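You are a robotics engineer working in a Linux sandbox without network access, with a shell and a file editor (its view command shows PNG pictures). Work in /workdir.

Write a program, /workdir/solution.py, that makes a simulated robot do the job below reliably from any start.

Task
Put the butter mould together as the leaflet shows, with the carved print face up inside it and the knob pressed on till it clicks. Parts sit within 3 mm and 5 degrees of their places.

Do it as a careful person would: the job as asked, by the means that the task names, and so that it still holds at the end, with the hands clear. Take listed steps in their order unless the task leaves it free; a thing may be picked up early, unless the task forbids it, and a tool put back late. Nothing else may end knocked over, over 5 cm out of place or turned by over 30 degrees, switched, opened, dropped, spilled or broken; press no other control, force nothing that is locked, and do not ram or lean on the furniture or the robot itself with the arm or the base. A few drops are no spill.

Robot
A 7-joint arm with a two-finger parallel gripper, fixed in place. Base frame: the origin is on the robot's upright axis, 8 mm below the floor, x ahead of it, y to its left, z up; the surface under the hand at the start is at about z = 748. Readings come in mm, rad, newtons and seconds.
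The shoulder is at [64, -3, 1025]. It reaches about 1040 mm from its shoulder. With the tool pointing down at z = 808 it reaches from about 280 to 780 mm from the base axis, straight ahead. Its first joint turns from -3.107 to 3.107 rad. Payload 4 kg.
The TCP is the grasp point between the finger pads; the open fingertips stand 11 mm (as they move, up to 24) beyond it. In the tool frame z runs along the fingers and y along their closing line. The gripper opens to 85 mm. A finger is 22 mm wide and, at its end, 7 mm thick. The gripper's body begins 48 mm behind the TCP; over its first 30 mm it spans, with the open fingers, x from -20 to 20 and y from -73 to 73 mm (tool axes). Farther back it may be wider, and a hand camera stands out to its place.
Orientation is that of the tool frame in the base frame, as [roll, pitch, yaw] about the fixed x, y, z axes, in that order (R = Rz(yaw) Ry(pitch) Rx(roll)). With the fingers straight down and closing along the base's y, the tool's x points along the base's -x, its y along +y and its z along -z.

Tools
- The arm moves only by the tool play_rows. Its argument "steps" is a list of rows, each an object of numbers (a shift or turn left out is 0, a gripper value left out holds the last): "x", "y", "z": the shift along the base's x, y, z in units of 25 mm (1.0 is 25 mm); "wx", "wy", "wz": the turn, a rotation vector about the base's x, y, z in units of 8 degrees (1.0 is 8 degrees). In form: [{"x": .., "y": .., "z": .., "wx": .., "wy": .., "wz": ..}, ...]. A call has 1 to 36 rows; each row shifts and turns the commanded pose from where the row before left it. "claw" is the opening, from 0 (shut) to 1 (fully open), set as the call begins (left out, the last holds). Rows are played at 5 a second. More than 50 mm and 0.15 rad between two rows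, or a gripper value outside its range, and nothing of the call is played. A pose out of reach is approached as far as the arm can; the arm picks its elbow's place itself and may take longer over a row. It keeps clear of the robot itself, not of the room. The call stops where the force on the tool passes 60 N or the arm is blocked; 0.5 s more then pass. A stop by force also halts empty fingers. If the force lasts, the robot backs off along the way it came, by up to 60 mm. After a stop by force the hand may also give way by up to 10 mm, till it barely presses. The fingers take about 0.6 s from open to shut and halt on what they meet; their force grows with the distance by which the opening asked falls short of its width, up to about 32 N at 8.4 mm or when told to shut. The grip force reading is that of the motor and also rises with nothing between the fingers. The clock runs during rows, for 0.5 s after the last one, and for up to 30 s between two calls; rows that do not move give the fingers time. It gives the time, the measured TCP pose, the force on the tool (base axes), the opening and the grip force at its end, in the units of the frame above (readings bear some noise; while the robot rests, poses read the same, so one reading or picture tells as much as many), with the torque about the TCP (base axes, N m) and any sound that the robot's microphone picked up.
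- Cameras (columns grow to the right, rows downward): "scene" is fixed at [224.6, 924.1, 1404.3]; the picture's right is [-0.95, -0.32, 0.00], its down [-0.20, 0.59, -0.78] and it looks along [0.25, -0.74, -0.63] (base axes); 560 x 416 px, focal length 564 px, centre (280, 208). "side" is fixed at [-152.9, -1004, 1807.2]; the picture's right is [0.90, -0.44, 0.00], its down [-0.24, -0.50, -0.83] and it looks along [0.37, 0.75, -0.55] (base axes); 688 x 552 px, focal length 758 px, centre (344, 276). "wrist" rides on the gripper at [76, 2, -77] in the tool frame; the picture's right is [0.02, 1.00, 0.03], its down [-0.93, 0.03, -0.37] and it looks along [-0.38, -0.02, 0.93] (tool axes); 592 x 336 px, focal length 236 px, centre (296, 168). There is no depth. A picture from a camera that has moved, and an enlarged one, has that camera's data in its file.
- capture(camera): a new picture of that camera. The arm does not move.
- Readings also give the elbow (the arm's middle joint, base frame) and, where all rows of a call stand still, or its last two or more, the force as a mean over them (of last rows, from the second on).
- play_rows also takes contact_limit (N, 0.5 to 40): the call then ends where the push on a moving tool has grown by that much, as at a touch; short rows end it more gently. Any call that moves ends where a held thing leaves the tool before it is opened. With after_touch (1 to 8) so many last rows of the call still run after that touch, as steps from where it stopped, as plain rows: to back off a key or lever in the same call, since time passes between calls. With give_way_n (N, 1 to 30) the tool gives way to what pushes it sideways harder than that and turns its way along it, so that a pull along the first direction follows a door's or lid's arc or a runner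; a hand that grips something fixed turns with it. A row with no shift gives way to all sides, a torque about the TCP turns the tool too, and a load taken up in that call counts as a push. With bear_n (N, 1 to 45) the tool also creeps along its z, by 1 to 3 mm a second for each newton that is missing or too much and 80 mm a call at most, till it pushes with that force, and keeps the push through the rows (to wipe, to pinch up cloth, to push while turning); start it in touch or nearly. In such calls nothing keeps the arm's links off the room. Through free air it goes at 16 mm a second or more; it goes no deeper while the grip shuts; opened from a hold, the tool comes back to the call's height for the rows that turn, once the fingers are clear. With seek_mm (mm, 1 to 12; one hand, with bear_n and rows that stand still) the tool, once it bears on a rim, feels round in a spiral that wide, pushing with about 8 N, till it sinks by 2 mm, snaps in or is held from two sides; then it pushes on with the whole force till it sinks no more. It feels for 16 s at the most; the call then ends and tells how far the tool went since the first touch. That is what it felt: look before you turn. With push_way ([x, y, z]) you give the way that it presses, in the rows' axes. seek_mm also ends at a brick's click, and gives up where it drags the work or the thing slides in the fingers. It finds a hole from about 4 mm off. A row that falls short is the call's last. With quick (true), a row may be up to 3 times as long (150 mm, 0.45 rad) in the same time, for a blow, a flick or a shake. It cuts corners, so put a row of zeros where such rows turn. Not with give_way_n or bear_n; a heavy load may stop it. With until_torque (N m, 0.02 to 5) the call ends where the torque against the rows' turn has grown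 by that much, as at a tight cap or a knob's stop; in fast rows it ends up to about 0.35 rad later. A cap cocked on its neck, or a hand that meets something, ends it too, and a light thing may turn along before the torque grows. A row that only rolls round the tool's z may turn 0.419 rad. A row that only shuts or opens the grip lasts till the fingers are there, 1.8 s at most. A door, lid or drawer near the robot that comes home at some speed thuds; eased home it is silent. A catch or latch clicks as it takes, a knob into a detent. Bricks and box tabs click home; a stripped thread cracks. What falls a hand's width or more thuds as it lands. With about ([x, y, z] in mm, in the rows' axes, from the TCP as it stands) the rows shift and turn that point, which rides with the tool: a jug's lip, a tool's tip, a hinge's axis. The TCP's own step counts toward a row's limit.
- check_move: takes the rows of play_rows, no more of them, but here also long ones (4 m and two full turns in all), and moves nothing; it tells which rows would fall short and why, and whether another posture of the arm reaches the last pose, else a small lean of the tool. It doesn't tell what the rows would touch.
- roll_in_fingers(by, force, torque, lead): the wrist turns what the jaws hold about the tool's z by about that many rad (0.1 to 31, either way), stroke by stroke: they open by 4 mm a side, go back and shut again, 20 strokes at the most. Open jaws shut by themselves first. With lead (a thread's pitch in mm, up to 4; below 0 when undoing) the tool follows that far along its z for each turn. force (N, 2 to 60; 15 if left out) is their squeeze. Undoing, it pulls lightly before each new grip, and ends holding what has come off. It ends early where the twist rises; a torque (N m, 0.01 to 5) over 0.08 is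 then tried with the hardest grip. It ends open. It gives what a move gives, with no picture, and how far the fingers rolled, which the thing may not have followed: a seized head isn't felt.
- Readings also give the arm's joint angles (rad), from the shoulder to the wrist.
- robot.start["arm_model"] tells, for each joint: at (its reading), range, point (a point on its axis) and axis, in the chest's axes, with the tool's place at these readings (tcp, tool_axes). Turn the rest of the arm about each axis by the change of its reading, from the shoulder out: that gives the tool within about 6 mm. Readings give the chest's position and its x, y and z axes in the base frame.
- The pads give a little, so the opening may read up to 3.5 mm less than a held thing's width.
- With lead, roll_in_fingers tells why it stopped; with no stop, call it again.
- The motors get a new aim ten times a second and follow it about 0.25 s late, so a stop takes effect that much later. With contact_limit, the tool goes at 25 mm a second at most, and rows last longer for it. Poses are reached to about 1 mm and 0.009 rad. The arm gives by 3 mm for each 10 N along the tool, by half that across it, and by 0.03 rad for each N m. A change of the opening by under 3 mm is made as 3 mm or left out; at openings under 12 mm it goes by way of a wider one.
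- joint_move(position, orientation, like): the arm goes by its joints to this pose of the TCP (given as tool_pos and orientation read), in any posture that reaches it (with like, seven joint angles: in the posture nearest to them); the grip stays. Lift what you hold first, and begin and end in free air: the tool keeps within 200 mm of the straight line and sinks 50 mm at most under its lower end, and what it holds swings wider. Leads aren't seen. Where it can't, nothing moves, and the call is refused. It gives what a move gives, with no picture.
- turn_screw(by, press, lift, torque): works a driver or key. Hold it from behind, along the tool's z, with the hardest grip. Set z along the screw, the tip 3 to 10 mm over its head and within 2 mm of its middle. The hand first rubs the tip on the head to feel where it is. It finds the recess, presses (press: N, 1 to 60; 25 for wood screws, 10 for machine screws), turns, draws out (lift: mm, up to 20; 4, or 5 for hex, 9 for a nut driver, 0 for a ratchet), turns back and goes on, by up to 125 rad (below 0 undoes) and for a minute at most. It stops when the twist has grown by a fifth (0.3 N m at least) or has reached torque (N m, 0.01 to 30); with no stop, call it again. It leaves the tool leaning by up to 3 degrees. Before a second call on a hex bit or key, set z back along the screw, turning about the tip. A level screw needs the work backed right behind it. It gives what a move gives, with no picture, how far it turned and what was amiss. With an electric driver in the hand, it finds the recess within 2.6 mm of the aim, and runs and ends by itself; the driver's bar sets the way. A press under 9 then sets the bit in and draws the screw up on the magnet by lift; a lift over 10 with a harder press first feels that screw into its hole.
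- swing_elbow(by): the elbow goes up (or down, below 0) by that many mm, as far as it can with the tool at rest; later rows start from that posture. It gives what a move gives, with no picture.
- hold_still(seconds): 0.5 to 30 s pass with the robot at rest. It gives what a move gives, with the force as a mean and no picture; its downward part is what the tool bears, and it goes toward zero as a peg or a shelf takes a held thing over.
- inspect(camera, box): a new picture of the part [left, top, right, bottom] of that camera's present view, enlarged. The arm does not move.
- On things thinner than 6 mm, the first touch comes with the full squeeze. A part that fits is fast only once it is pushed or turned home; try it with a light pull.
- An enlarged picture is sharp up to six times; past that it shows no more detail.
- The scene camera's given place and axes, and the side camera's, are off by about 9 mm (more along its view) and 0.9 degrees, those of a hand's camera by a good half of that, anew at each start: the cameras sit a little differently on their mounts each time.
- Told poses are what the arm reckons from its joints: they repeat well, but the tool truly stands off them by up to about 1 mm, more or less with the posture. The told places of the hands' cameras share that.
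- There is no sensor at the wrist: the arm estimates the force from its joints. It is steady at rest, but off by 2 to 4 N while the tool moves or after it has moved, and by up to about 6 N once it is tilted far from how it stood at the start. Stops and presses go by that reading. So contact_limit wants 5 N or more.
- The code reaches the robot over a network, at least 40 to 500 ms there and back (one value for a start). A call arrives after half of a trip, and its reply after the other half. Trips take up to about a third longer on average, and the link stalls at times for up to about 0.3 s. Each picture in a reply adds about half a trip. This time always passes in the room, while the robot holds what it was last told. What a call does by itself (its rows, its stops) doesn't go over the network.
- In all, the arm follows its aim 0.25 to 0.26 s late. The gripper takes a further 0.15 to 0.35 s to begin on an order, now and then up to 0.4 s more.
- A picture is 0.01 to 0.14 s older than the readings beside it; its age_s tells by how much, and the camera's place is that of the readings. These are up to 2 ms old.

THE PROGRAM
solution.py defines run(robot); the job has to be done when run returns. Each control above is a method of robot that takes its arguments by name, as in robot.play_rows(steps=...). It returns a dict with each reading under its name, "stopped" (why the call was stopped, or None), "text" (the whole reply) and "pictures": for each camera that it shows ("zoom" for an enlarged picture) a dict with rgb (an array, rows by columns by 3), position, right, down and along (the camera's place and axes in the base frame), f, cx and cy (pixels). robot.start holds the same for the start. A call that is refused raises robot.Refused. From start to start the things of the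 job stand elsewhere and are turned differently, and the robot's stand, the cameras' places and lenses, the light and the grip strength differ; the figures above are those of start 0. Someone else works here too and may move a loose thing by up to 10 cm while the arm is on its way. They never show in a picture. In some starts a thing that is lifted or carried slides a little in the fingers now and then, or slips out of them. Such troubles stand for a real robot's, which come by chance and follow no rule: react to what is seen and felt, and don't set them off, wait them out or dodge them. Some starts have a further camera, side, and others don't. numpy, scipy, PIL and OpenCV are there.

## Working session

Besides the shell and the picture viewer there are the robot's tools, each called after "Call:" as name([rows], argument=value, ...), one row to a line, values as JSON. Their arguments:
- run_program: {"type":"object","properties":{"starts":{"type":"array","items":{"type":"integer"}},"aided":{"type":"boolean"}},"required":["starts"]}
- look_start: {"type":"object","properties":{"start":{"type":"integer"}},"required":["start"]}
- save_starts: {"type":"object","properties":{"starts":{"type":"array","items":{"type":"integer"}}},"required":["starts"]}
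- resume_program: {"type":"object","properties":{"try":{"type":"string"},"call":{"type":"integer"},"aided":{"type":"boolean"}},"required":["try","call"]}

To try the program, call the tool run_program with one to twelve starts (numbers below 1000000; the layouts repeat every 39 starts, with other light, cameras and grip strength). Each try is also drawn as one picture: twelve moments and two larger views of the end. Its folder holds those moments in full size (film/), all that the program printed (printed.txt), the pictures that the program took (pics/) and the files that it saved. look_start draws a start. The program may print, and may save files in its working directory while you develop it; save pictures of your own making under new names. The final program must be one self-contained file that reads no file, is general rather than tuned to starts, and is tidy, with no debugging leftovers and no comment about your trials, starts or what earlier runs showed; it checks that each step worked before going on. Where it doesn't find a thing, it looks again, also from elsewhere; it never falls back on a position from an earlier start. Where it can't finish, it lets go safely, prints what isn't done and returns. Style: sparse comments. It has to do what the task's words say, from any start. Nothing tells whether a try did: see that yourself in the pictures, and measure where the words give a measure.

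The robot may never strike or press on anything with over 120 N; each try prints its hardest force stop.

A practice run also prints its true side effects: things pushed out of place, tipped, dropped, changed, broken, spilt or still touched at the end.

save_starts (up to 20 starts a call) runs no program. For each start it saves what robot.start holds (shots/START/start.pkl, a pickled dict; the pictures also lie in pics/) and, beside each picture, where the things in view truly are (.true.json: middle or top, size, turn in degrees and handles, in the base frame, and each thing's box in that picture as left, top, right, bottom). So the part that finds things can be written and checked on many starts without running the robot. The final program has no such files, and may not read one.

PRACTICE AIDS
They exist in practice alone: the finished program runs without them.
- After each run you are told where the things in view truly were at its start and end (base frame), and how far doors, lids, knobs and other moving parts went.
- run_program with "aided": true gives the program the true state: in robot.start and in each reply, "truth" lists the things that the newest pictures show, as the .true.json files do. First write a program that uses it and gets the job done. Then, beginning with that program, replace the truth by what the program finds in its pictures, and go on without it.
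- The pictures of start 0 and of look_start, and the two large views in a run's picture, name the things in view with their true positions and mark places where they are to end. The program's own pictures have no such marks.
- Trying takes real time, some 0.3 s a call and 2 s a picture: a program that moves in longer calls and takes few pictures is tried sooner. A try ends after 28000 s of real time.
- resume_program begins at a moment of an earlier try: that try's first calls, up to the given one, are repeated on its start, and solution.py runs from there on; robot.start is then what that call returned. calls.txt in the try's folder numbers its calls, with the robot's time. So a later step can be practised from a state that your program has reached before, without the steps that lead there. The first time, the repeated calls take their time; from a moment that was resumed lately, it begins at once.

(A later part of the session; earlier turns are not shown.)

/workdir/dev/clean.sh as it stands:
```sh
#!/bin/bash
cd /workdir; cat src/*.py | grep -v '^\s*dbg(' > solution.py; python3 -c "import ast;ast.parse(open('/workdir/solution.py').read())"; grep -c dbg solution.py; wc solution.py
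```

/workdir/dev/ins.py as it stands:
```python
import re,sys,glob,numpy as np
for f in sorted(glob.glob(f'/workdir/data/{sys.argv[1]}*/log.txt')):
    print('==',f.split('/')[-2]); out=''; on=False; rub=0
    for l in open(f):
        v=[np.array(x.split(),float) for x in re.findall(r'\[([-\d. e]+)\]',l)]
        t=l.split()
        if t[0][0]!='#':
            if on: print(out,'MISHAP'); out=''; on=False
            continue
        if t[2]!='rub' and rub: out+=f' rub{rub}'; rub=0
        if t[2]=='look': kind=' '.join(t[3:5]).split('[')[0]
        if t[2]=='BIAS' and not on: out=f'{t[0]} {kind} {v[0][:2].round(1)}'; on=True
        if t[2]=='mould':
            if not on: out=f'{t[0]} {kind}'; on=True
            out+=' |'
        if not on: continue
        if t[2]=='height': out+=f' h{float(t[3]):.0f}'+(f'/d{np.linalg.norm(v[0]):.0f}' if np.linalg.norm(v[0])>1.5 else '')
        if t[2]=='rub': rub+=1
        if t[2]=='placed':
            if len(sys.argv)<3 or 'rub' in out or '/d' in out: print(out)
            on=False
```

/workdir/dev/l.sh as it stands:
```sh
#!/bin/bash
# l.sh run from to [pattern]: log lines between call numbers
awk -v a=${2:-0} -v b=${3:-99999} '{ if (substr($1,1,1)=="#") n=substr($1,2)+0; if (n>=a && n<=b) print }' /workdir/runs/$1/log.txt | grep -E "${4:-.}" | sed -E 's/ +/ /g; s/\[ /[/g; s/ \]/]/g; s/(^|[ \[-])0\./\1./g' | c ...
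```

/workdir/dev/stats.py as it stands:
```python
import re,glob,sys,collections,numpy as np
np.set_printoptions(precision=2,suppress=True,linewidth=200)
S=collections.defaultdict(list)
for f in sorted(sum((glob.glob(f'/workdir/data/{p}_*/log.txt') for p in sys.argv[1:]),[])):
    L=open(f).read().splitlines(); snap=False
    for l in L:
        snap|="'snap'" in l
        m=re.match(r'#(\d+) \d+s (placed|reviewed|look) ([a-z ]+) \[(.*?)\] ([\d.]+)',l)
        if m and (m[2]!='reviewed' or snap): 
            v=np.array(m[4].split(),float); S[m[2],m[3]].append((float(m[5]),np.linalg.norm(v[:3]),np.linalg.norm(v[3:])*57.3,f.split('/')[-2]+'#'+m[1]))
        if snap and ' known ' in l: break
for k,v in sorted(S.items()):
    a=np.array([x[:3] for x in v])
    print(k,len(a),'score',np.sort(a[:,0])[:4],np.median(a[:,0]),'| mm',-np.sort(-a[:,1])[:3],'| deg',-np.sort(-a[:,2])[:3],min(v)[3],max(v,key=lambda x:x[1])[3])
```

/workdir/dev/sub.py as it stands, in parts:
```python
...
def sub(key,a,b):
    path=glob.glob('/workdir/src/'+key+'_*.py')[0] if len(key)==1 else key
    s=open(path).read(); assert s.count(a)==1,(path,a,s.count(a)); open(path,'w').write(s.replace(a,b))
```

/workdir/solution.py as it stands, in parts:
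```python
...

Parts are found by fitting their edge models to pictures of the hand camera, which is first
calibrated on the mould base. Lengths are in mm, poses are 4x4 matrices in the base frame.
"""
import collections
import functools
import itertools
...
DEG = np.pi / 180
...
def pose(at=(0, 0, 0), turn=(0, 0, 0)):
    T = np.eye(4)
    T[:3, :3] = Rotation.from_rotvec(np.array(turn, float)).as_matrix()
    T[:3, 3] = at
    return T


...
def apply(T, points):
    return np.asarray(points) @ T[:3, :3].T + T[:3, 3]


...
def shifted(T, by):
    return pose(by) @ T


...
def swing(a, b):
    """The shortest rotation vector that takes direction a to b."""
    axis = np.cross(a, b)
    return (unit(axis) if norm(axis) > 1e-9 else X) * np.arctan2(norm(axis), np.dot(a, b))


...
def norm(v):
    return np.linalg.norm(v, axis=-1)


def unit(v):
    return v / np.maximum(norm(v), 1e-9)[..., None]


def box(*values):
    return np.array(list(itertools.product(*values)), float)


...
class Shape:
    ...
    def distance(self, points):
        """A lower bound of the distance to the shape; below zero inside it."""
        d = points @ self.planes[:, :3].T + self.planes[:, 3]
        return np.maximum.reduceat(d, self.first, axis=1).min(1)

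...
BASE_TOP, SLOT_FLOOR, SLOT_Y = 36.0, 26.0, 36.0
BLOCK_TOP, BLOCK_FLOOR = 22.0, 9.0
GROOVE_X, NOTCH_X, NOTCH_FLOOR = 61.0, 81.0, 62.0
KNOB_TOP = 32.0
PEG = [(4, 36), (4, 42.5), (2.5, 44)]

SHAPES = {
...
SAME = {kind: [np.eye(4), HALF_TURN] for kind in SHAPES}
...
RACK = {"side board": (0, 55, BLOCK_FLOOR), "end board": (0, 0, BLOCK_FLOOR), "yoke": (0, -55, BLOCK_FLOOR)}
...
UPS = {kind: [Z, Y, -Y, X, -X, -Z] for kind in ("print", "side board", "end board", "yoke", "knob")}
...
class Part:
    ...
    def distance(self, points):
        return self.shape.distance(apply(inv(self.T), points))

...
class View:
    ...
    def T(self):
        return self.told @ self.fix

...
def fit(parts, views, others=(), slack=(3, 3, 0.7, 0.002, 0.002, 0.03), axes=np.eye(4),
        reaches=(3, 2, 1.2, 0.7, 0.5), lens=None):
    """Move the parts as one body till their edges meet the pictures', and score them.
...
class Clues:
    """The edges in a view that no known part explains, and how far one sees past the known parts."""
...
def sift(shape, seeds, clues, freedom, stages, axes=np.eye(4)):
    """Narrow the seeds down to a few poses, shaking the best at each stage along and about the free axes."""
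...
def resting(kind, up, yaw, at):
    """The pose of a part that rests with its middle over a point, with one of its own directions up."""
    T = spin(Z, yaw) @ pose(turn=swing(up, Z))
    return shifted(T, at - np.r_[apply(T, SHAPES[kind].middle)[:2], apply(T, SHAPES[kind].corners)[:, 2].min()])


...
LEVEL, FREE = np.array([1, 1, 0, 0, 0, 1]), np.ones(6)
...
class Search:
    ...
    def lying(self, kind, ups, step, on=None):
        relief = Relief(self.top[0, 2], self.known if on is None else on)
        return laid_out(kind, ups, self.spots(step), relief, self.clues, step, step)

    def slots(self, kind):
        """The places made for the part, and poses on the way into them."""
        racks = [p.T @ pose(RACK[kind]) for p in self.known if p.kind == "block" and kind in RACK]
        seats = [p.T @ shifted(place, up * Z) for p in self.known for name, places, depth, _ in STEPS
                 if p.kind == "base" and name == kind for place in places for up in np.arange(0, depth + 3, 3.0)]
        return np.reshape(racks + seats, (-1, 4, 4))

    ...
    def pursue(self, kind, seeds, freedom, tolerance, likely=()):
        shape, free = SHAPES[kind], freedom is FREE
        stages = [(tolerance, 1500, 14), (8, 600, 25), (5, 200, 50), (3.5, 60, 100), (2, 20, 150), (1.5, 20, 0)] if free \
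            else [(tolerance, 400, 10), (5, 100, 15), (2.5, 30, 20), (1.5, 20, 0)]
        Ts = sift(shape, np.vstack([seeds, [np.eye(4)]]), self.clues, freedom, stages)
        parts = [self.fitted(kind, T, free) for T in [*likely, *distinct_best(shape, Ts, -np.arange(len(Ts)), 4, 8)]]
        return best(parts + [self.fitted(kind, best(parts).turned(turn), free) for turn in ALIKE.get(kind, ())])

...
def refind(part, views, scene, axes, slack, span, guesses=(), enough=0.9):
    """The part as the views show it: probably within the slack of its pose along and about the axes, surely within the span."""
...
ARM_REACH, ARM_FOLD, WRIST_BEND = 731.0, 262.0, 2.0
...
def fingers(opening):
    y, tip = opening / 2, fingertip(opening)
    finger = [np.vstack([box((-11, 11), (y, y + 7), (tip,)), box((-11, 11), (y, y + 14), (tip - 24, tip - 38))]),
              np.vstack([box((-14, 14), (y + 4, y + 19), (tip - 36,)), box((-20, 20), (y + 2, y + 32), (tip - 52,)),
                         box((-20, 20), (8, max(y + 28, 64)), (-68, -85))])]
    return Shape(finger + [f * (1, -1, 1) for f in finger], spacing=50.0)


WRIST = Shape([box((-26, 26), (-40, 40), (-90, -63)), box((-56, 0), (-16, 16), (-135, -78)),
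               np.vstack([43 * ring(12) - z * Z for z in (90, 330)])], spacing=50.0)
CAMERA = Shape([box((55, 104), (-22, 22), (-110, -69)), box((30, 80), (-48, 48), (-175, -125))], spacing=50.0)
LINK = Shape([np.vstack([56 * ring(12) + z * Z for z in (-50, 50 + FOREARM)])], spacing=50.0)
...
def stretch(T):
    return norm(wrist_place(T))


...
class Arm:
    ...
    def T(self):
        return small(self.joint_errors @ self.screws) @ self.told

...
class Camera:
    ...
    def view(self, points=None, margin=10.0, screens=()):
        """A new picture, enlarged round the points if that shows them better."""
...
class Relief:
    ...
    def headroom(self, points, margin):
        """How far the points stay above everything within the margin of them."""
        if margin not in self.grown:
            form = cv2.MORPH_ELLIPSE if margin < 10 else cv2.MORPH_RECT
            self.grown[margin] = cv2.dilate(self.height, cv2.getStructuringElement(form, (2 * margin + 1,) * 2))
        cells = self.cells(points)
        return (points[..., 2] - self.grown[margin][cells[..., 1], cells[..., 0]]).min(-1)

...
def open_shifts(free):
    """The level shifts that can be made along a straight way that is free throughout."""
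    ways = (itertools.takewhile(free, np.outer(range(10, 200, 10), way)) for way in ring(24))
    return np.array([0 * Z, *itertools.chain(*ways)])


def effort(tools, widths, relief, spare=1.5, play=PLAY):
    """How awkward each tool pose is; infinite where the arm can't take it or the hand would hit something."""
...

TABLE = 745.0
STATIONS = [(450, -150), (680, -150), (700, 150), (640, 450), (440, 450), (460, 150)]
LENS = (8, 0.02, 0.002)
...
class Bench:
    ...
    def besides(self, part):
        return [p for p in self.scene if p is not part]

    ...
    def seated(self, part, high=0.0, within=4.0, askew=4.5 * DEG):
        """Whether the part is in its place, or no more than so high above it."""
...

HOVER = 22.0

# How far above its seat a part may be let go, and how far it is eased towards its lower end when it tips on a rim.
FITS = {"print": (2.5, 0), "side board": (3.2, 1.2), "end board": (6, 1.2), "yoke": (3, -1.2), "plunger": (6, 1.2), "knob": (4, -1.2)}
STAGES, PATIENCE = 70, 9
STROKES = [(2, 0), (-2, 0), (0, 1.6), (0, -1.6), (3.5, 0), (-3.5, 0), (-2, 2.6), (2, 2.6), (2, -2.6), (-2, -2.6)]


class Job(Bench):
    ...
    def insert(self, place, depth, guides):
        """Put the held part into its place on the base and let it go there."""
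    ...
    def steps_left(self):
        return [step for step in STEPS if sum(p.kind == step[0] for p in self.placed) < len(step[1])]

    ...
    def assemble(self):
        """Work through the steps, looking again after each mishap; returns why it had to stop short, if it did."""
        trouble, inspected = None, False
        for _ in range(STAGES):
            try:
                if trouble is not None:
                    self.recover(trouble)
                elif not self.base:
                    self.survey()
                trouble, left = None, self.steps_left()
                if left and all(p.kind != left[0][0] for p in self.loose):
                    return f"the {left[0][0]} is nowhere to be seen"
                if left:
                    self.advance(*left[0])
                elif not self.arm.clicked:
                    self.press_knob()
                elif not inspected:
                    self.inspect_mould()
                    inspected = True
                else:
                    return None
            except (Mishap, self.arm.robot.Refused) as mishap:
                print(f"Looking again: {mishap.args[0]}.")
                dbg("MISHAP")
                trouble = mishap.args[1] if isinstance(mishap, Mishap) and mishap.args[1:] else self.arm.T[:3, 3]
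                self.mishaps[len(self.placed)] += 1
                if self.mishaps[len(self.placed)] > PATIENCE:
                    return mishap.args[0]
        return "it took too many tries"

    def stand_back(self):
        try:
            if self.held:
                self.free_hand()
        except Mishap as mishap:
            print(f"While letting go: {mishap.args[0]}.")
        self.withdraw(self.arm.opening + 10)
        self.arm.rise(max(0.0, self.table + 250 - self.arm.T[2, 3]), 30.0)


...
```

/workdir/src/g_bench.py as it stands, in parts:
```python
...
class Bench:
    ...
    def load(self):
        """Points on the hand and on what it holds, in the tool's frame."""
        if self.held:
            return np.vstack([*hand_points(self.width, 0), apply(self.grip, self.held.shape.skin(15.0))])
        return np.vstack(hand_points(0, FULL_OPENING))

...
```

View /workdir/runs/029_start3007/film.png

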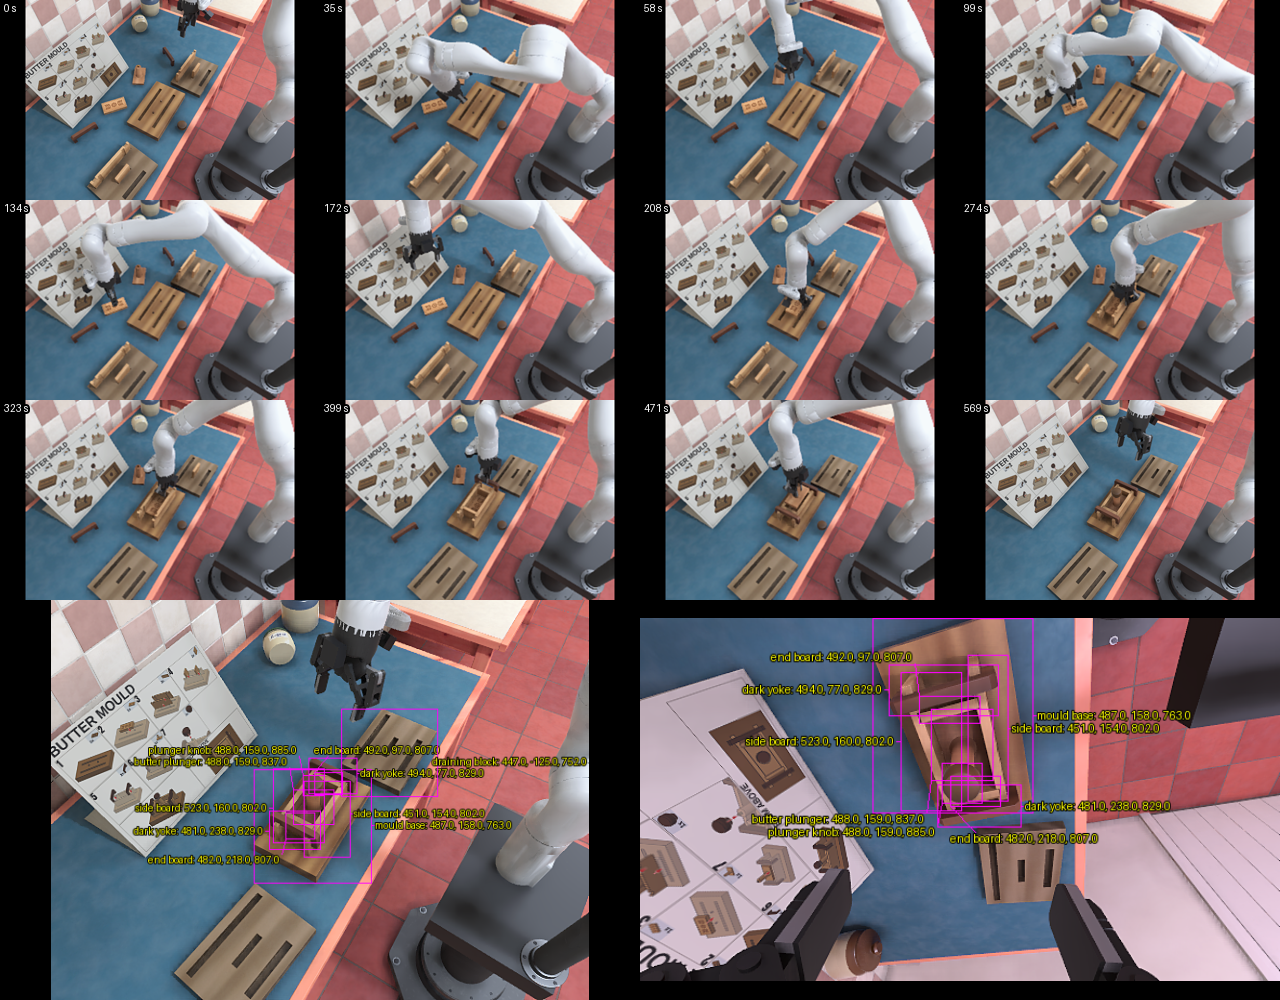

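```bash
cd /workdir && python3 dev/stats.py 029; W=170 dev/l.sh 029_start3007 20 75; echo; W=170 dev/l.sh 029_start3006 22 50; echo;  W=170 dev/l.sh 029_start3010 220 240
```

```text
('look', 'end board') 24 score [0.73 0.79 0.79 0.8 ] 0.82 | mm [1.4  1.11 0.99] | deg [1.49 1.26 1.15] 029_start3005#212 029_start3004#124
('look', 'knob') 13 score [0.9  0.91 0.91 0.92] 0.94 | mm [1.13 0.96 0.56] | deg [0.08 0.06 0.  ] 029_start3008#214 029_start3010#225
('look', 'plunger') 13 score [0.09 0.76 0.8  0.82] 0.86 | mm [3.36 1.22 1.22] | deg [0.23 0.21 0.17] 029_start3004#203 029_start3004#203
('look', 'print') 15 score [0.82 0.83 0.85 0.86] 0.9 | mm [1.51 1.42 1.36] | deg [0.18 0.14 0.13] 029_start3015#32 029_start3011#32
('look', 'side board') 27 score [0.83 0.85 0.86 0.87] 0.88 | mm [1.28 1.17 1.04] | deg [1.03 0.39 0.29] 029_start3011#80 029_start3007#99
('look', 'yoke') 27 score [0.71 0.76 0.76 0.77] 0.8 | mm [2.05 1.44 1.35] | deg [0.98 0.58 0.52] 029_start3015#209 029_start3014#221
('placed', 'end board') 24 score [0.8  0.83 0.84 0.85] 0.905 | mm [1.29 1.14 0.96] | deg [0.82 0.81 0.8 ] 029_start3006#180 029_start3013#131
('placed', 'knob') 12 score [0.85 0.86 0.9  0.9 ] 0.91 | mm [1.78 1.71 1.6 ] | deg [0.95 0.69 0.46] 029_start3008#236 029_start3006#283
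('placed', 'plunger') 12 score [0.74 0.74 0.77 0.77] 0.79 | mm [1.48 1.29 1.23] | deg [1.1  0.74 0.6 ] 029_start3004#237 029_start3007#266
('placed', 'print') 12 score [0.84 0.91 0.92 0.92] 0.935 | mm [1.59 0.97 0.95] | deg [1.04 1.02 0.87] 029_start3006#76 029_start3012#49
('placed', 'side board') 24 score [0.82 0.83 0.84 0.84] 0.88 | mm [1.17 1.08 0.99] | deg [0.9  0.81 0.68] 029_start3015#75 029_start3013#103
('placed', 'yoke') 24 score [0.72 0.74 0.75 0.77] 0.805 | mm [1.37 1.29 1.09] | deg [1.04 1.03 0.99] 029_start3012#196 029_start3015#263
('reviewed', 'block') 1 score [0.94] 0.94 | mm [0.52] | deg [0.06] 029_start3012#303 029_start3012#303
('reviewed', 'end board') 24 score [0.79 0.83 0.84 0.86] 0.915 | mm [1.46 1.23 1.19] | deg [1.4  1.38 0.9 ] 029_start3008#251 029_start3010#273
('reviewed', 'side board') 24 score [0.79 0.81 0.81 0.83] 0.88 | mm [0.84 0.65 0.62] | deg [0.76 0.64 0.64] 029_start3014#309 029_start3007#301
('reviewed', 'yoke') 24 score [0.81 0.82 0.82 0.84] 0.88 | mm [1.1  0.77 0.75] | deg [1.47 1.43 1.15] 029_start3014#309 029_start3007#301
#25 60s rival .28 .88
#25 60s rival .3 .86
#25 60s rival .27 .9
#25 60s rival .34 .86
#25 60s rival .33 .84
#25 60s cal [-3.936 .046 -4.56] [.4 -.7 1.4 . -2. -1.3 1.2 .4 .2 .] .9 .89 [486.827 157.717 763.903]
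#25 60s tracked [-.007 .071 .138 -. . .] .9 232.19
#25 60s upright leaflet [848. 238. 874.] .82
#25 60s upright block [448. -124. 752.] .72
#25 60s upright block [424. 474. 753.] .67
#25 60s upright side board [479. 470. 786.] .83
#25 60s way round [-86. 44. -130.] .0
#25 60s upright side board [503. -121. 785.] .81
#25 60s way round [-296. -81. -215.] .0
#25 60s upright plunger [680. 39. 786.] .77
#25 60s upright print [666. 249. 751.] .86
#25 60s upright end board [424. 474. 781.] .8
#25 60s upright end board [448. -123. 780.] .74
#25 60s upright yoke [674. 428. 765.] .8
#25 60s upright yoke [626. -149. 764.] .79
#25 60s upright knob [351. 166. 757.] .89
#25 60s known 0 placed; missing []
#26 60s onlooker .92 [-2.587 -3.865 -5.42 .016 -. .006]
#29 86s look print [.5 .163 -.968 . -. .002] .94 lean .23 .5
#31 92s down [.1 -.1 -.3] [.002 .001 -.002] F [-.6, -.1, .8] op 72.5 
#31 92s settled [.077 -.139 -.297 .002 .001 -.002] 0
#32 94s shut [.1 -.1 -.2] [.001 . -.002] F [-.8, -.1, .7] op 57.7 
Looking again: the print slipped out of the fingers.
#33 97s MISHAP
#45 123s tracked [.363 -.128 .319 -. . -.] .84 161.39
#45 123s upright print [662. 252. 751.] .85
#45 123s reviewed plunger [-.045 .008 -.102 . -.002 .001] .8 99.52
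#45 123s reviewed yoke [-.235 -.201 -.124 -. . -.002] .79 105.82
#45 123s known 0 placed; missing []
#48 134s look print [.506 .132 -1.255 .001 -. -.002] .92 lean .11 .5
#50 140s down [.2 -.3 -.1] [-.002 -. .002] F [-1.9, .8, .6] op 72.2 
#50 140s settled [.216 -.263 -.111 -.002 -. .002] 0
#51 142s shut [.3 -.3 .2] [-.001 .001 .002] F [-1.8, .1, -.2] op 57.7 
#54 144s inhand [-.794 .732 6.614 .001 -.006 -.002] .95 [144.]
#55 147s lower [.4 -.7 -.4] [-.004 .004 .002] F [-.8, 1.4, 3.0] op 57.7 
Looking again: the print didn't lie well in the fingers.
#58 152s MISHAP
#70 177s tracked [.133 -.029 .315 -. . .] .84 162.35
#70 177s reviewed plunger [.032 .135 -.029 . -.001 .001] .83 95.47
#70 177s reviewed yoke [-.097 .163 -.2 -. .001 .002] .79 105.81
#70 177s reviewed print [-.071 .123 1.126 . . -.] .89 75.14
#70 177s known 0 placed; missing []
#73 187s look print [.213 .183 -1.027 .001 -.001 -.001] .9 lean .31 .5
#75 193s down [.1 -.6 .5] [.001 .002 -.005] F [-.9, .0, .7] op 72.5 
#75 193s settled [.1 -.57 .531 .001 .002 -.005] 0

#25 60s rival .28 .9
#25 60s rival .47 .86
#25 60s rival .4 .88
#25 60s cal [-5.262 4.262 4.287] [-.4 4.7 -10.3 . -1.1 . 1.7 1.4 -1. .1] .9 .91 [450.265 115.058 759.875]
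#25 60s tracked [.001 .043 .091 -. -. .] .9 213.71
#25 60s upright leaflet [862. 142. 870.] .85
#25 60s upright block [450. 422. 749.] .73
#25 60s upright block [532. -175. 749.] .73
#25 60s upright side board [502. 437. 782.] .8
#25 60s way round [-320. -93. -227.] .0
#25 60s upright side board [586. -169. 782.] .79
#25 60s way round [-368. -115. -253.] .0
#25 60s upright plunger [727. -183. 782.] .8
#25 60s upright print [639. 274. 746.] .91
#25 60s upright end board [531. -175. 776.] .8
#25 60s upright end board [449. 421. 777.] .76
#25 60s upright yoke [397. 406. 770.] .83
#25 60s upright yoke [477. -180. 770.] .82
#25 60s upright knob [705. 66. 753.] .95
#25 60s known 0 placed; missing []
#26 60s onlooker .9 [11.049 -2.837 7.696 -.013 .002 -.013]
#29 88s look print [-.611 -.131 -.538 . .001 -.001] .92 lean .29 .48
#32 96s down FAIL [-.8 -.8 9.1] [-.016 -.009 -.007] STOP F [-2.3, -.6, 3.0] op 72.8 [.635, 1.077, .449, 1.049, -.428, 1.098, -.024]
Looking again: the fingers didn't get round the print.
#32 96s MISHAP
#44 123s tracked [.103 -.133 -.011 -. -. -.001] .9 153.91
#44 123s reviewed block [.08 .024 .247 .001 -.001 -.002] .88 86.1
#44 123s way round [-160. -78. -82.] 25
#44 123s reviewed side board [-.173 .06 .133 . . .] .83 83.86
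#44 123s reviewed print [.088 -2.07 .058 -. . -.004] .09 75.55
#44 123s upright print [604. 200. 746.] .85
#44 123s known 0 placed; missing []
#47 133s look print [.341 .007 -.641 -. .001 -.001] .93 lean .28 .48
#49 139s down [-.4 .2 -.3] [-.004 -.001 -.] F [-.4, .6, 1.9] op 71.5 
#49 139s settled [-.365 .163 -.305 -.004 -.001 -.] 0
#50 141s shut [. .1 .5] [.003 . -.] F [-1.9, -.1, .4] op 57.7 

#222 377s placed plunger [1.117 -.451 -.224 -.007 -. .001] .74
#225 381s look knob [-.449 -1. -.278 -. . .] .94 lean 7.37 .81
#227 387s down [-.4 -1. -1.1] [.001 .005 .003] F [-1.0, .0, -.5] op 56.1 
#228 388s settled [.414 -.028 -.051 .009 .001 .002] 1
#229 390s shut [.5 .1 .] [.009 .001 .002] F [-.9, -.7, -.8] op .0 
Looking again: the fingers missed the knob.
#229 390s MISHAP
```

```bash
cd /workdir && python3 dev/ins.py 029 | tail -60; grep -h "press\|harder\|touch" data/029_*/log.txt | cut -c1-200
```

```text
== 029_start3010
#40 print  |
#60 side board |
#84 side board | h6/d4
#115 end board | h55
#141 end board | h53
#166 yoke  |
#192 yoke  |
#212 plunger  | h38
#256 knob  |
== 029_start3011
#43 print  |
#68 side board |
#91 side board |
#113 end board | h54
#141 end board | h49
#170 yoke  |
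#191 yoke  |
#216 plunger  | h38
#239 knob  |
== 029_start3012
#41 print  |
#62 side board |
#111 side board |
#133 end board | h53
#163 end board | h54
#186 yoke  |
#233 yoke  |
#257 plunger  | h38
#281 knob  |
== 029_start3013
#46 print  |
#71 side board |
#95 side board |
#116 end board | h55
#144 end board | h54
#167 yoke  |
#187 yoke  |
#208 plunger  | h39
#231 knob  |
== 029_start3014
#39 print  |
#65 side board |
#92 side board |
#118 end board | h59/d2 | h59/d2 | h61 | h54
#182 end board | h55
#206 yoke  |
#233 yoke  |
#253 plunger  | h38
#281 knob  |
== 029_start3015
#42 print  |
#67 side board |
#88 side board |
#114 end board | h54
#138 end board | h54
#192 yoke  |
#254 yoke  |
#277 plunger  | h39
#302 knob  |
#265 441s touch  [ 0.7 -0.6  1.1] [ 0.002 -0.     0.001]  F [1.5, 1.9, 5.8] op 0.0  
#266 444s press  [2.1 0.7 2.7] [ 0.001 -0.003  0.001]  F [-3.0, 0.5, 25.7] op 0.0 [('heard', 'snap')] 
#338 653s touch  [-0.3 -0.8  1.5] [ 0.001 -0.002  0.002] STOP F [-2.3, 0.7, 0.8] op 0.0  
#339 656s press  [ 0.4 -0.4 -1.4] [ 0.001 -0.005  0.002]  F [-6.4, -1.9, 25.4] op 0.0 [('heard', 'snap')] 
#286 522s touch  [0.5 0.4 2.2] [ 0.006 -0.     0.001] STOP F [-1.1, -0.3, 4.2] op 0.0  
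#287 525s press  [ 1.2  0.4 -1.6] [ 0.004 -0.002  0.001]  F [-7.2, -1.4, 24.7] op 0.0 [('heard', 'snap')] 
#289 531s touch  [ 0.2 -0.8  2. ] [0.004 0.002 0.005] STOP F [-0.5, -1.3, 2.2] op 0.0  
#290 534s press  [ 0.6 -0.5 -1.3] [ 0.003 -0.002  0.007]  F [-5.2, -3.4, 24.9] op 0.0 [('heard', 'snap')] 
#239 380s touch  [0.5 0.  2.3] [-0.002  0.004  0.002] STOP F [-0.4, 1.3, 0.6] op 0.0  
#240 383s press  [ 1.1  0.6 -1.5] [-0.002  0.     0.002]  F [-6.9, -1.0, 24.6] op 0.0 [('heard', 'snap')] 
#255 412s touch  [ 0.4 -0.7  1.8] [ 0.     0.    -0.001] STOP F [0.9, -0.5, 2.8] op 0.0  
#256 414s press  [ 1.3 -0.4 -1.6] [ 0.002 -0.003 -0.001]  F [-4.3, -2.0, 25.9] op 0.0 [('heard', 'snap')] 
#250 405s touch  [-0.2  0.3  1.7] [-0.     0.    -0.005] STOP F [-0.1, -0.5, -0.4] op 0.0  
#251 408s press  [ 0.3  0.6 -1.5] [ 0.    -0.003 -0.004]  F [-6.0, -3.4, 24.6] op 0.0 [('heard', 'snap')] 
#291 546s touch  [0.6 0.1 1.6] [ 0.    -0.002  0.001]  F [-0.6, 0.3, 7.8] op 0.0  
#292 549s press  [1.3 0.2 3.1] [ 0.    -0.002  0.001]  F [-3.9, -0.1, 24.0] op 0.0 [('heard', 'snap')] 
#246 435s touch  [ 0.  -0.1  2.1] [0.003 0.002 0.003] STOP F [1.6, 1.1, 1.3] op 0.0  
#247 438s press  [ 0.4  0.5 -1.6] [ 0.006 -0.002  0.003]  F [-4.3, -2.3, 24.7] op 0.0 [('heard', 'snap')] 
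#297 484s touch  [0.5 0.1 1.6] [-0.001 -0.002 -0.006] STOP F [-1.4, 0.1, 1.7] op 0.0  
#298 487s press  [ 1.3  0.5 -1.5] [-0.    -0.004 -0.008]  F [-4.4, -2.7, 25.0] op 0.0 [('heard', 'snap')] 
#312 536s touch  [0.6 0.1 1.7] [ 0.002 -0.009  0.   ]  F [-2.2, -0.4, 5.9] op 0.0  
#313 538s press  [1.7 0.2 3.1] [ 0.007 -0.016  0.001]  F [-5.3, -0.8, 25.0] op 0.0 [('heard', 'snap')] 
```

```bash
cd /workdir && ls runs/029_start3006 runs/029_start3006/film; cat runs/029_start3006/printed.txt | head; ls shots/0 shots/0/pics; head -c 900 shots/0/pics/000_scene.true.json
```

```text
runs/029_start3006:
calls.txt
film
film.png
keep.pkl
log.pkl
log.txt
pics
printed.txt
solution.py

runs/029_start3006/film:
00_0s.png
01_36s.png
02_57s.png
03_100s.png
04_133s.png
05_167s.png
06_200s.png
07_250s.png
08_316s.png
09_396s.png
10_466s.png
11_558s.png
#32 96s down FAIL [-0.8 -0.8  9.1] [-0.016 -0.009 -0.007] STOP F [-2.3, -0.6, 3.0] op 72.8  [0.635, 1.077, 0.449, 1.049, -0.428, 1.098, -0.024]
Looking again: the fingers didn't get round the print.
#32 96s MISHAP
The butter mould is assembled and the knob has clicked.
cpu 53 s
shots/0:
pics
start.pkl

shots/0/pics:
000_scene.json
000_scene.png
000_scene.true.json
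000_side.json
000_side.png
000_side.true.json
000_wrist.json
000_wrist.png
000_wrist.true.json
{"time_s": 0.0, "things": [{"name": "mould base", "centre": [458.0, 288.0, 770.0], "size": [260.0, 156.0, 44.0], "yaw": 7.0, "tilt": 0, "foot_top_z": [748.0, 792.0], "box": [168, 192, 345, 291]}, {"name": "carved print", "centre": [686.0, 369.0, 756.0], "size": [108.0, 58.0, 16.0], "yaw": 127.0, "tilt": 0, "foot_top_z": [748.0, 764.0], "box": [90, 218, 135, 276]}, {"name": "side board", "centre": [571.0, 528.0, 792.0], "size": [194.0, 12.0, 70.0], "yaw": 98.0, "tilt": 0, "foot_top_z": [757.0, 827.0], "box": [81, 254, 153, 398]}, {"name": "end board", "centre": [517.0, 520.0, 787.0], "size": [67.0, 12.0, 60.0], "yaw": -84.0, "tilt": 0, "foot_top_z": [757.0, 817.0], "box": [146, 297, 176, 362]}, {"name": "dark yoke", "centre": [390.0, 458.0, 771.0], "size": [114.0, 14.0, 47.0], "yaw": 99.0, "tilt": 0, "foot_top_z": [748.0, 795.0], "box": [256, 287, 279, 371]}, {"name": "side board", "centr
```

```bash
cd /workdir && dev/clean.sh; awk 'length>125 {print FILENAME": "FNR": "length}' solution.py | wc -l; awk 'length>125 {print FNR": "length}' solution.py | tr '\n' ' '; cat > dev/unused.py <<'E'
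import ast,collections,re
src=open('/workdir/solution.py').read(); t=ast.parse(src)
words=collections.Counter(re.findall(r'[A-Za-z_]\w*',src))
for n in ast.walk(t):
    if isinstance(n,(ast.FunctionDef,ast.ClassDef)):
        uses=sum(1 for m in ast.walk(t) if (isinstance(m,ast.Name) and m.id==n.name) or (isinstance(m,ast.Attribute) and m.attr==n.name))
        if not uses and not n.name.startswith('__'): print('unused def',n.name)
    if isinstance(n,ast.FunctionDef):
        st={m.id for m in ast.walk(n) if isinstance(m,ast.Name) and isinstance(m.ctx,ast.Store)}|{a.arg for a in n.args.args}
        ld={m.id for m in ast.walk(n) if isinstance(m,ast.Name) and isinstance(m.ctx,ast.Load)}
        for v in st-ld-{'_','self'}: print('unused local',n.name,v)
gl={m.id for n in t.body if isinstance(n,ast.Assign) for m in ast.walk(n) if isinstance(m,ast.Name) and isinstance(m.ctx,ast.Store)}
ld={m.id for m in ast.walk(t) if isinstance(m,ast.Name) and isinstance(m.ctx,ast.Load)}
print('unused globals',gl-ld)
sa={m.attr for m in ast.walk(t) if isinstance(m,ast.Attribute) and isinstance(m.ctx,ast.Store)}
la={m.attr for m in ast.walk(t) if isinstance(m,ast.Attribute) and isinstance(m.ctx,ast.Load)}
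print('unused attrs',sa-la)
import builtins
alln={m.id for m in ast.walk(t) if isinstance(m,ast.Name) and isinstance(m.ctx,ast.Store)}|{m.name for m in ast.walk(t) if isinstance(m,(ast.FunctionDef,ast.ClassDef,ast.ExceptHandler))}|{m.arg for m in ast.walk(t) if isinstance(m,ast.arg)}|{(a.asname or a.name) for m in ast.walk(t) if isinstance(m,(ast.Import,ast.ImportFrom)) for a in m.names}|set(dir(builtins))
print('undefined',ld-alln)
E
python3 dev/unused.py; cat dev/sub.py
```

```text
0
 1925 12086 96620 solution.py
18
162: 127 180: 128 230: 133 315: 126 453: 127 583: 128 793: 140 807: 140 845: 128 855: 129 905: 127 1196: 136 1307: 129 1411: 136 1490: 129 1501: 134 1577: 131 1805: 126 unused globals {'_'}
unused attrs set()
undefined set()
import glob
def sub(key,a,b):
    path=glob.glob('/workdir/src/'+key+'_*.py')[0] if len(key)==1 else key
    s=open(path).read(); assert s.count(a)==1,(path,a,s.count(a)); open(path,'w').write(s.replace(a,b))
```

```bash
cd /workdir && cp -r src old/src_029 && awk 'length>122 {print FNR": "length": "$0}' solution.py
```

```text
162: 127:             normals = unit(np.diff(np.vstack([profile[0] * (0, 1), profile, profile[-1] * (0, 1)]), axis=0))[:, ::-1] * (1, -1)
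180: 128:         """Well spread samples of the outer edges: point, direction, way inward, and its cosines with the views that show it."""
230: 133:         samples = [self.edges] + [circle[((eye - circle[:, :3]) * normals).sum(2).prod(0) < 0] for circle, normals in self.shoulders]
315: 126:     ("yoke", [pose((x, 0, SLOT_FLOOR + NOTCH_FLOOR - 25)) @ QUARTER_TURN for x in (-NOTCH_X, NOTCH_X)], 33.0, ["side board"]),
453: 127:     slack = 1e-6 + np.r_[slack, np.repeat(lens or (0, 0, 0), (3, 3, 7)), np.repeat([(view.play, 0.0006) for view in views], 3)]
583: 128:         return np.minimum([cv2.distanceTransform(np.uint8((self.edges == 0) | (d > 0.85)), cv2.DIST_L2, 3) for d in apart], 999)
699: 123:     spots = box(*(np.arange(lo - margin, hi + margin, step) for lo, hi in zip(top.min(0)[:2], top.max(0)[:2])), top[:1, 2])
707: 125:     Ts = sift(shape, np.vstack([seeds, [np.eye(4)]]), clues, (1, 1, 0.5, 0, 0, 1), [(14, 200, 10), (10, 60, 20), (6, 60, 0)])
785: 125:         homes = [p.T @ T @ pose(RACK[kind]) for p in self.known if p.kind == "block" and kind in RACK for T in SAME["block"]]
793: 140:         ups = ups[np.all([ups @ (1, 2, 4) >= apply(same, ups) @ (1, 2, 4) - same[:3, 3] @ (1, 2, 4) - 1e-6 for same in SAME[kind]], axis=0)]
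807: 140:         fit([part], self.views, self.known, (4, 4, 4, 0.1, 0.1, 0.1) if free else (4, 4, 1, 0.003, 0.003, 0.1), reaches=(4, 3, 2, 1.2, 0.7))
845: 128:     """The part as the views show it: probably within the slack of its pose along and about the axes, surely within the span."""
855: 129:         Ts = sift(part.shape, seeds, [Clues(view, scene) for view in views], np.minimum(slack / np.repeat((2, 0.03), 3), 1) ** 2,
905: 127:     return [Part("fingers", T, fingers(2 * round(min(opening, 86) / 2))), Part("wrist", T, WRIST), Part("camera", T, CAMERA)] \
1196: 136:         Ts = np.reshape([resting(part.kind, up, a * DEG, at) for at in chosen[:4] for up in ups for a in range(0, 360, 30)], (-1, 4, 4))
1212: 125:     fine = (lean < 70 * DEG) & (far < ARM_REACH - spare) & (stretch(tools) > ARM_FOLD + spare) & (bend < WRIST_BEND - 0.05) \
1307: 129:         return part in self.placed and any(p.kind == {"print": "plunger", "plunger": "knob"}.get(part.kind) for p in self.placed)
1411: 136:         errors = fit([base], views + close, slack=(10, 10, 10, 0, 0, 0.1), reaches=(10, 10, 8, 8, 6, 4, 3, 2, 1.2, 0.7, 0.5), lens=LENS)
1462: 123:         return hunches + [p for p in self.loose if p.kind in UPS and p.score < 0.76 and norm((p.middle - centre)[:2]) < 60]
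1490: 129:         found = refind(part, views, self.besides(part), pose(part.middle), slack, span, enough=0.7 if self.seated(part) else 0.8)
1501: 134: FITS = {"print": (2.5, 0), "side board": (3.2, 1.2), "end board": (6, 1.2), "yoke": (3, -1.2), "plunger": (6, 1.2), "knob": (4, -1.2)}
1577: 131:         shifts = open_shifts(lambda s: relief.headroom(load + s, 18) > 3 and 300 < stretch(shifted(self.arm.T, s)) < ARM_REACH - 3)
1725: 123:         cost, *onward = (effort(shifted(tools, s * shift), np.zeros(len(tools)), relief, play=0) for s in (0, 0.3, 0.6, 1))
1805: 126:         for cover in sorted(covers, key=lambda p: p.distance(core).min()) if norm(shift) < 25 or len(self.nudges) > 1 else ():
1922: 123:         undone = [f"placing the {step[0]}" for step in job.steps_left()] + ["pressing the knob on"] * (not job.arm.clicked)
```

```bash
cd /workdir && cat > /tmp/e.py <<'E'
import sys; sys.path.insert(0,'dev')
from sub import sub
sub('a','''Parts are found by fitting their edge models to pictures of the hand camera, which is first
calibrated on the mould base. Lengths are in mm, poses are 4x4 matrices in the base frame.
''','''Parts are found by fitting their edge models to pictures of the hand camera, which is first
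calibrated on the mould base. Each part is looked at before it is taken, in the fingers and in its
place. After a mishap the hand is emptied, the table is looked over again and the work goes on
from how things then stand. Lengths are in mm, poses are 4x4 matrices in the base frame.
''')
sub('a','''            normals = unit(np.diff(np.vstack([profile[0] * (0, 1), profile, profile[-1] * (0, 1)]), axis=0))[:, ::-1] * (1, -1)
''','''            closed = np.vstack([profile[0] * (0, 1), profile, profile[-1] * (0, 1)])
            normals = unit(np.diff(closed, axis=0))[:, ::-1] * (1, -1)
''')
sub('a','''"""Well spread samples of the outer edges: point, direction, way inward, and its cosines with the views that show it."""''',
 '''"""Well spread samples of the outer edges: point, direction, way inward, range of views that show it."""''')
sub('a','''        samples = [self.edges] + [circle[((eye - circle[:, :3]) * normals).sum(2).prod(0) < 0] for circle, normals in self.shoulders]
''','''        samples = [self.edges] + [circle[((eye - circle[:, :3]) * normals).sum(2).prod(0) < 0]
                                  for circle, normals in self.shoulders]
''')
sub('b','''GROOVE_X, NOTCH_X, NOTCH_FLOOR = 61.0, 81.0, 62.0
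KNOB_TOP = 32.0
''','''GROOVE_X, NOTCH_X, NOTCH_FLOOR = 61.0, 81.0, 62.0
YOKE_FOOT = SLOT_FLOOR + NOTCH_FLOOR - 25
KNOB_TOP = 32.0
''')
sub('b','pose((x, 0, SLOT_FLOOR + NOTCH_FLOOR - 25))','pose((x, 0, YOKE_FOOT))')
sub('c','''    slack = 1e-6 + np.r_[slack, np.repeat(lens or (0, 0, 0), (3, 3, 7)), np.repeat([(view.play, 0.0006) for view in views], 3)]
''','''    plays = np.repeat([(view.play, 0.0006) for view in views], 3)
    slack = 1e-6 + np.r_[slack, np.repeat(lens or (0, 0, 0), (3, 3, 7)), plays]
''')
sub('d','''        return np.minimum([cv2.distanceTransform(np.uint8((self.edges == 0) | (d > 0.85)), cv2.DIST_L2, 3) for d in apart], 999)
''','''        blanks = (np.uint8((self.edges == 0) | (d > 0.85)) for d in apart)
        return np.minimum([cv2.distanceTransform(blank, cv2.DIST_L2, 3) for blank in blanks], 999)
''')
sub('d','''    spots = box(*(np.arange(lo - margin, hi + margin, step) for lo, hi in zip(top.min(0)[:2], top.max(0)[:2])), top[:1, 2])
''','''    xs, ys = (np.arange(values.min() - margin, values.max() + margin, step) for values in top.T[:2])
    spots = box(xs, ys, top[:1, 2])
''')
sub('d','''    Ts = sift(shape, np.vstack([seeds, [np.eye(4)]]), clues, (1, 1, 0.5, 0, 0, 1), [(14, 200, 10), (10, 60, 20), (6, 60, 0)])
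''','''    stages = [(14, 200, 10), (10, 60, 20), (6, 60, 0)]
    Ts = sift(shape, np.vstack([seeds, [np.eye(4)]]), clues, (1, 1, 0.5, 0, 0, 1), stages)
''')
sub('d','''    def slots(self, kind):
        """The places made for the part, and poses on the way into them."""
        racks = [p.T @ pose(RACK[kind]) for p in self.known if p.kind == "block" and kind in RACK]
''','''    def racks(self, kind, turns=(np.eye(4),)):
        return [p.T @ T @ pose(RACK[kind]) for p in self.known if p.kind == "block" and kind in RACK for T in turns]

    def slots(self, kind):
        """The places made for the part, and poses on the way into them."""
''')
sub('d','np.reshape(racks + seats, (-1, 4, 4))','np.reshape(self.racks(kind) + seats, (-1, 4, 4))')
sub('d','''        homes = [p.T @ T @ pose(RACK[kind]) for p in self.known if p.kind == "block" and kind in RACK for T in SAME["block"]]
        return self.pursue(kind, self.lying(kind, [Z], step), LEVEL, step, homes)
''','''        return self.pursue(kind, self.lying(kind, [Z], step), LEVEL, step, self.racks(kind, SAME["block"]))
''')
sub('d','''        ups = ups[np.all([ups @ (1, 2, 4) >= apply(same, ups) @ (1, 2, 4) - same[:3, 3] @ (1, 2, 4) - 1e-6 for same in SAME[kind]], axis=0)]
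''','''        ups = ups[np.all([(ups - ups @ same[:3, :3].T) @ (1, 2, 4) >= -1e-6 for same in SAME[kind]], axis=0)]
''')
sub('d','''        fit([part], self.views, self.known, (4, 4, 4, 0.1, 0.1, 0.1) if free else (4, 4, 1, 0.003, 0.003, 0.1), reaches=(4, 3, 2, 1.2, 0.7))
''','''        slack = (4, 4, 4, 0.1, 0.1, 0.1) if free else (4, 4, 1, 0.003, 0.003, 0.1)
        fit([part], self.views, self.known, slack, reaches=(4, 3, 2, 1.2, 0.7))
''')
sub('d','''"""The part as the views show it: probably within the slack of its pose along and about the axes, surely within the span."""''',
 '''"""The part as the views show it: likely within the slack along and about the axes, surely within the span."""''')
sub('d','''        Ts = sift(part.shape, seeds, [Clues(view, scene) for view in views], np.minimum(slack / np.repeat((2, 0.03), 3), 1) ** 2,
                  [(3, 200, 10), (1.5, 60, 20), (0.8, 20, 0)], axes)
''','''        freedom = np.minimum(slack / np.repeat((2, 0.03), 3), 1) ** 2
        stages = [(3, 200, 10), (1.5, 60, 20), (0.8, 20, 0)]
        Ts = sift(part.shape, seeds, [Clues(view, scene) for view in views], freedom, stages, axes)
''')
sub('e','''    return [Part("fingers", T, fingers(2 * round(min(opening, 86) / 2))), Part("wrist", T, WRIST), Part("camera", T, CAMERA)] \\
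        + [Part("link", pose(a, swing(Z, b - a)), LINK) for a, b in links]
''','''    hand = [("fingers", fingers(2 * round(min(opening, 86) / 2))), ("wrist", WRIST), ("camera", CAMERA)]
    return [Part(name, T, shape) for name, shape in hand] + [Part("link", pose(a, swing(Z, b - a)), LINK) for a, b in links]
''')
sub('f','''        Ts = np.reshape([resting(part.kind, up, a * DEG, at) for at in chosen[:4] for up in ups for a in range(0, 360, 30)], (-1, 4, 4))
''','''        ways = itertools.product(chosen[:4], ups, range(0, 360, 30))
        Ts = np.reshape([resting(part.kind, up, yaw * DEG, at) for at, up, yaw in ways], (-1, 4, 4))
''')
sub('f','''    fine = (lean < 70 * DEG) & (far < ARM_REACH - spare) & (stretch(tools) > ARM_FOLD + spare) & (bend < WRIST_BEND - 0.05) \\
        & (turned < 2.85 - 0.05 * spare) & ((np.abs(twist) < 2.0) | (bend < 0.3))
''','''    fine = (lean < 70 * DEG) & (far < ARM_REACH - spare) & (stretch(tools) > ARM_FOLD + spare)
    fine &= (bend < WRIST_BEND - 0.05) & (turned < 2.85 - 0.05 * spare) & ((np.abs(twist) < 2.0) | (bend < 0.3))
''')
sub('g','''        return part in self.placed and any(p.kind == {"print": "plunger", "plunger": "knob"}.get(part.kind) for p in self.placed)
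''','''        cover = {"print": "plunger", "plunger": "knob"}.get(part.kind)
        return part in self.placed and any(p.kind == cover for p in self.placed)
''')
sub('g','''        errors = fit([base], views + close, slack=(10, 10, 10, 0, 0, 0.1), reaches=(10, 10, 8, 8, 6, 4, 3, 2, 1.2, 0.7, 0.5), lens=LENS)
''','''        reaches = (10, 10, 8, 8, 6, 4, 3, 2, 1.2, 0.7, 0.5)
        errors = fit([base], views + close, slack=(10, 10, 10, 0, 0, 0.1), reaches=reaches, lens=LENS)
''')
sub('g','''        return hunches + [p for p in self.loose if p.kind in UPS and p.score < 0.76 and norm((p.middle - centre)[:2]) < 60]
''','''        near = [p for p in self.loose if p.kind in UPS and norm((p.middle - centre)[:2]) < 60]
        return hunches + [p for p in near if p.score < 0.76]
''')
sub('g','''        found = refind(part, views, self.besides(part), pose(part.middle), slack, span, enough=0.7 if self.seated(part) else 0.8)
''','''        enough = 0.7 if self.seated(part) else 0.8
        found = refind(part, views, self.besides(part), pose(part.middle), slack, span, enough=enough)
''')
sub('g','''TABLE = 745.0
STATIONS''','''# The table's rough height and spots that cover its top; they only aim the first pictures.
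TABLE = 745.0
STATIONS''')
sub('h','''HOVER = 22.0

# How far above its seat a part may be let go, and how far it is eased towards its lower end when it tips on a rim.
FITS = {"print": (2.5, 0), "side board": (3.2, 1.2), "end board": (6, 1.2), "yoke": (3, -1.2), "plunger": (6, 1.2), "knob": (4, -1.2)}
STAGES, PATIENCE = 70, 9
STROKES = [(2, 0), (-2, 0), (0, 1.6), (0, -1.6), (3.5, 0), (-3.5, 0), (-2, 2.6), (2, 2.6), (2, -2.6), (-2, -2.6)]
''','''HOVER = 22.0
STAGES, PATIENCE = 70, 9
STROKES = [(2, 0), (-2, 0), (0, 1.6), (0, -1.6), (3.5, 0), (-3.5, 0), (-2, 2.6), (2, 2.6), (2, -2.6), (-2, -2.6)]

# How far above its seat a part may be let go, and how far it is eased towards its lower end when it tips on a rim.
FITS = {"print": (2.5, 0), "side board": (3.2, 1.2), "end board": (6, 1.2),
        "yoke": (3, -1.2), "plunger": (6, 1.2), "knob": (4, -1.2)}
''')
sub('h','''        shifts = open_shifts(lambda s: relief.headroom(load + s, 18) > 3 and 300 < stretch(shifted(self.arm.T, s)) < ARM_REACH - 3)
''','''        shifts = open_shifts(lambda s: relief.headroom(load + s, 18) > 3
                             and 300 < stretch(shifted(self.arm.T, s)) < ARM_REACH - 3)
''')
sub('h','''        cost, *onward = (effort(shifted(tools, s * shift), np.zeros(len(tools)), relief, play=0) for s in (0, 0.3, 0.6, 1))
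''','''        shut = np.zeros(len(tools))
        cost, *onward = (effort(shifted(tools, s * shift), shut, relief, play=0) for s in (0, 0.3, 0.6, 1))
''')
sub('h','''        for cover in sorted(covers, key=lambda p: p.distance(core).min()) if norm(shift) < 25 or len(self.nudges) > 1 else ():
''','''        stuck = norm(shift) < 25 or len(self.nudges) > 1
        for cover in sorted(covers, key=lambda p: p.distance(core).min()) if stuck else ():
''')
sub('h','''        undone = [f"placing the {step[0]}" for step in job.steps_left()] + ["pressing the knob on"] * (not job.arm.clicked)
''','''        undone = [f"placing the {step[0]}" for step in job.steps_left()]
        if not job.arm.clicked:
            undone.append("pressing the knob on")
''')
sub('h','except (Mishap, self.arm.robot.Refused) as mishap:\n                print(f"Looking','except (Mishap, ValueError, self.arm.robot.Refused) as mishap:\n                print(f"Looking')
sub('h','''        except Mishap as mishap:
            print(f"While letting go''','''        except (Mishap, ValueError, self.arm.robot.Refused) as mishap:
            print(f"While letting go''')
E
python3 /tmp/e.py && dev/clean.sh && python3 dev/unused.py; awk 'length>120 {print FNR": "length": "$0}' solution.py
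```

```text
0
 1949 12174 97377 solution.py
unused globals {'_'}
unused attrs set()
undefined set()
190: 121:         points = box(*(np.linspace(lo + 2.5, hi - 2.5, int(min((hi - lo) / 3, 30))) for lo, hi in zip(self.lo, self.hi)))
269: 121:     "block": Shape(slotted(224, 160, BLOCK_TOP, BLOCK_FLOOR, [(-55, 120, 16), (0, 72, 14), (55, 199, 14)]), spacing=4.0),
454: 122:     With lens, the slack of the camera (mm, rad) and of the joints, the views are corrected too and their errors returned.
465: 121:             shown = [(i, v, p, v.edge_samples(p, scene)) for i, v in enumerate(views) for p, scene in zip(parts, scenes)]
794: 122:             return self.pursue(kind, np.vstack([poses(spots, facing + a * Z) for a in np.arange(-1, 1, 0.05)]), LEVEL, 12)
809: 122:         stages = [(tolerance, 1500, 14), (8, 600, 25), (5, 200, 50), (3.5, 60, 100), (2, 20, 150), (1.5, 20, 0)] if free \
880: 122:     middle, shift = np.linalg.lstsq(terms, np.ravel([p.middle for p in sightings] + [0 * Z]), rcond=None)[0].reshape(2, 3)
918: 124:     return [Part(name, T, shape) for name, shape in hand] + [Part("link", pose(a, swing(Z, b - a)), LINK) for a, b in links]
1195: 121:         return cv2.distanceTransform(free * (self.height < self.table + 1), cv2.DIST_L2, 5)[cells[..., 1], cells[..., 0]]
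1232: 121:     cost = (lean / 0.6) ** 2 + 0.04 * turned ** 2 + (np.maximum(far - 690, 0) / 60) ** 2 + 3 * np.maximum(0.35 - bend, 0)
1667: 121:         check(joint_score(near) > self.convincing - (0.25 if "plunger" in guides else 0.05), "the mould isn't as it was")
1760: 122:         merit = np.minimum(relief.room(self.top, core + shifts[:, None]), 40).mean(1) - 0.05 * np.abs(norm(shifts) - 50) \
```

```bash
cd /workdir && cat > /tmp/leaf.py <<'E'
import json,glob,numpy as np,cv2
from PIL import Image
tiles=[]
for d in sorted(glob.glob('shots/*'),key=lambda s:int(s.split('/')[1])):
    for cam in ('scene',):
        try: t=json.load(open(f'{d}/pics/000_{cam}.true.json')); c=json.load(open(f'{d}/pics/000_{cam}.json'))
        except Exception: continue
        L=[x for x in t['things'] if x['name']=='leaflet']
        if not L: continue
        L=L[0]; a=np.radians(L['yaw']+90); ax=np.array([np.cos(a),np.sin(a),0]); ay=np.array([-ax[1],ax[0],0]); m=np.array(L['centre'])
        P=np.array([m+ax*(x-96.5)+ay*y+[0,0,z-132.5] for x,y,z in [(134,210,265),(134,-210,265),(0,-210,0),(0,210,0)]])
        R=np.c_[c['right'],c['down'],c['along']]; l=(P-c['position'])@R; uv=c['f']*l[:,:2]/l[:,2:]+[c['cx'],c['cy']]
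        if uv[:,0].min()<-40: continue
        H=cv2.getPerspectiveTransform(np.float32(uv),np.float32([[10,10],[310,10],[310,220],[10,220]]))
        im=cv2.warpPerspective(np.array(Image.open(f'{d}/pics/000_{cam}.png').convert('RGB')),H,(320,230),flags=cv2.INTER_CUBIC)
        cv2.putText(im,d.split('/')[1],(2,225),0,0.6,(255,0,0),2); tiles.append(im)
print(len(tiles)); tiles=tiles[::max(1,len(tiles)//16)][:16]
while len(tiles)%4: tiles.append(tiles[0]*0)
Image.fromarray(np.vstack([np.hstack(tiles[i:i+4]) for i in range(0,len(tiles),4)])).save('/tmp/m.png')
E
python3 /tmp/leaf.py
```

```text
8
```

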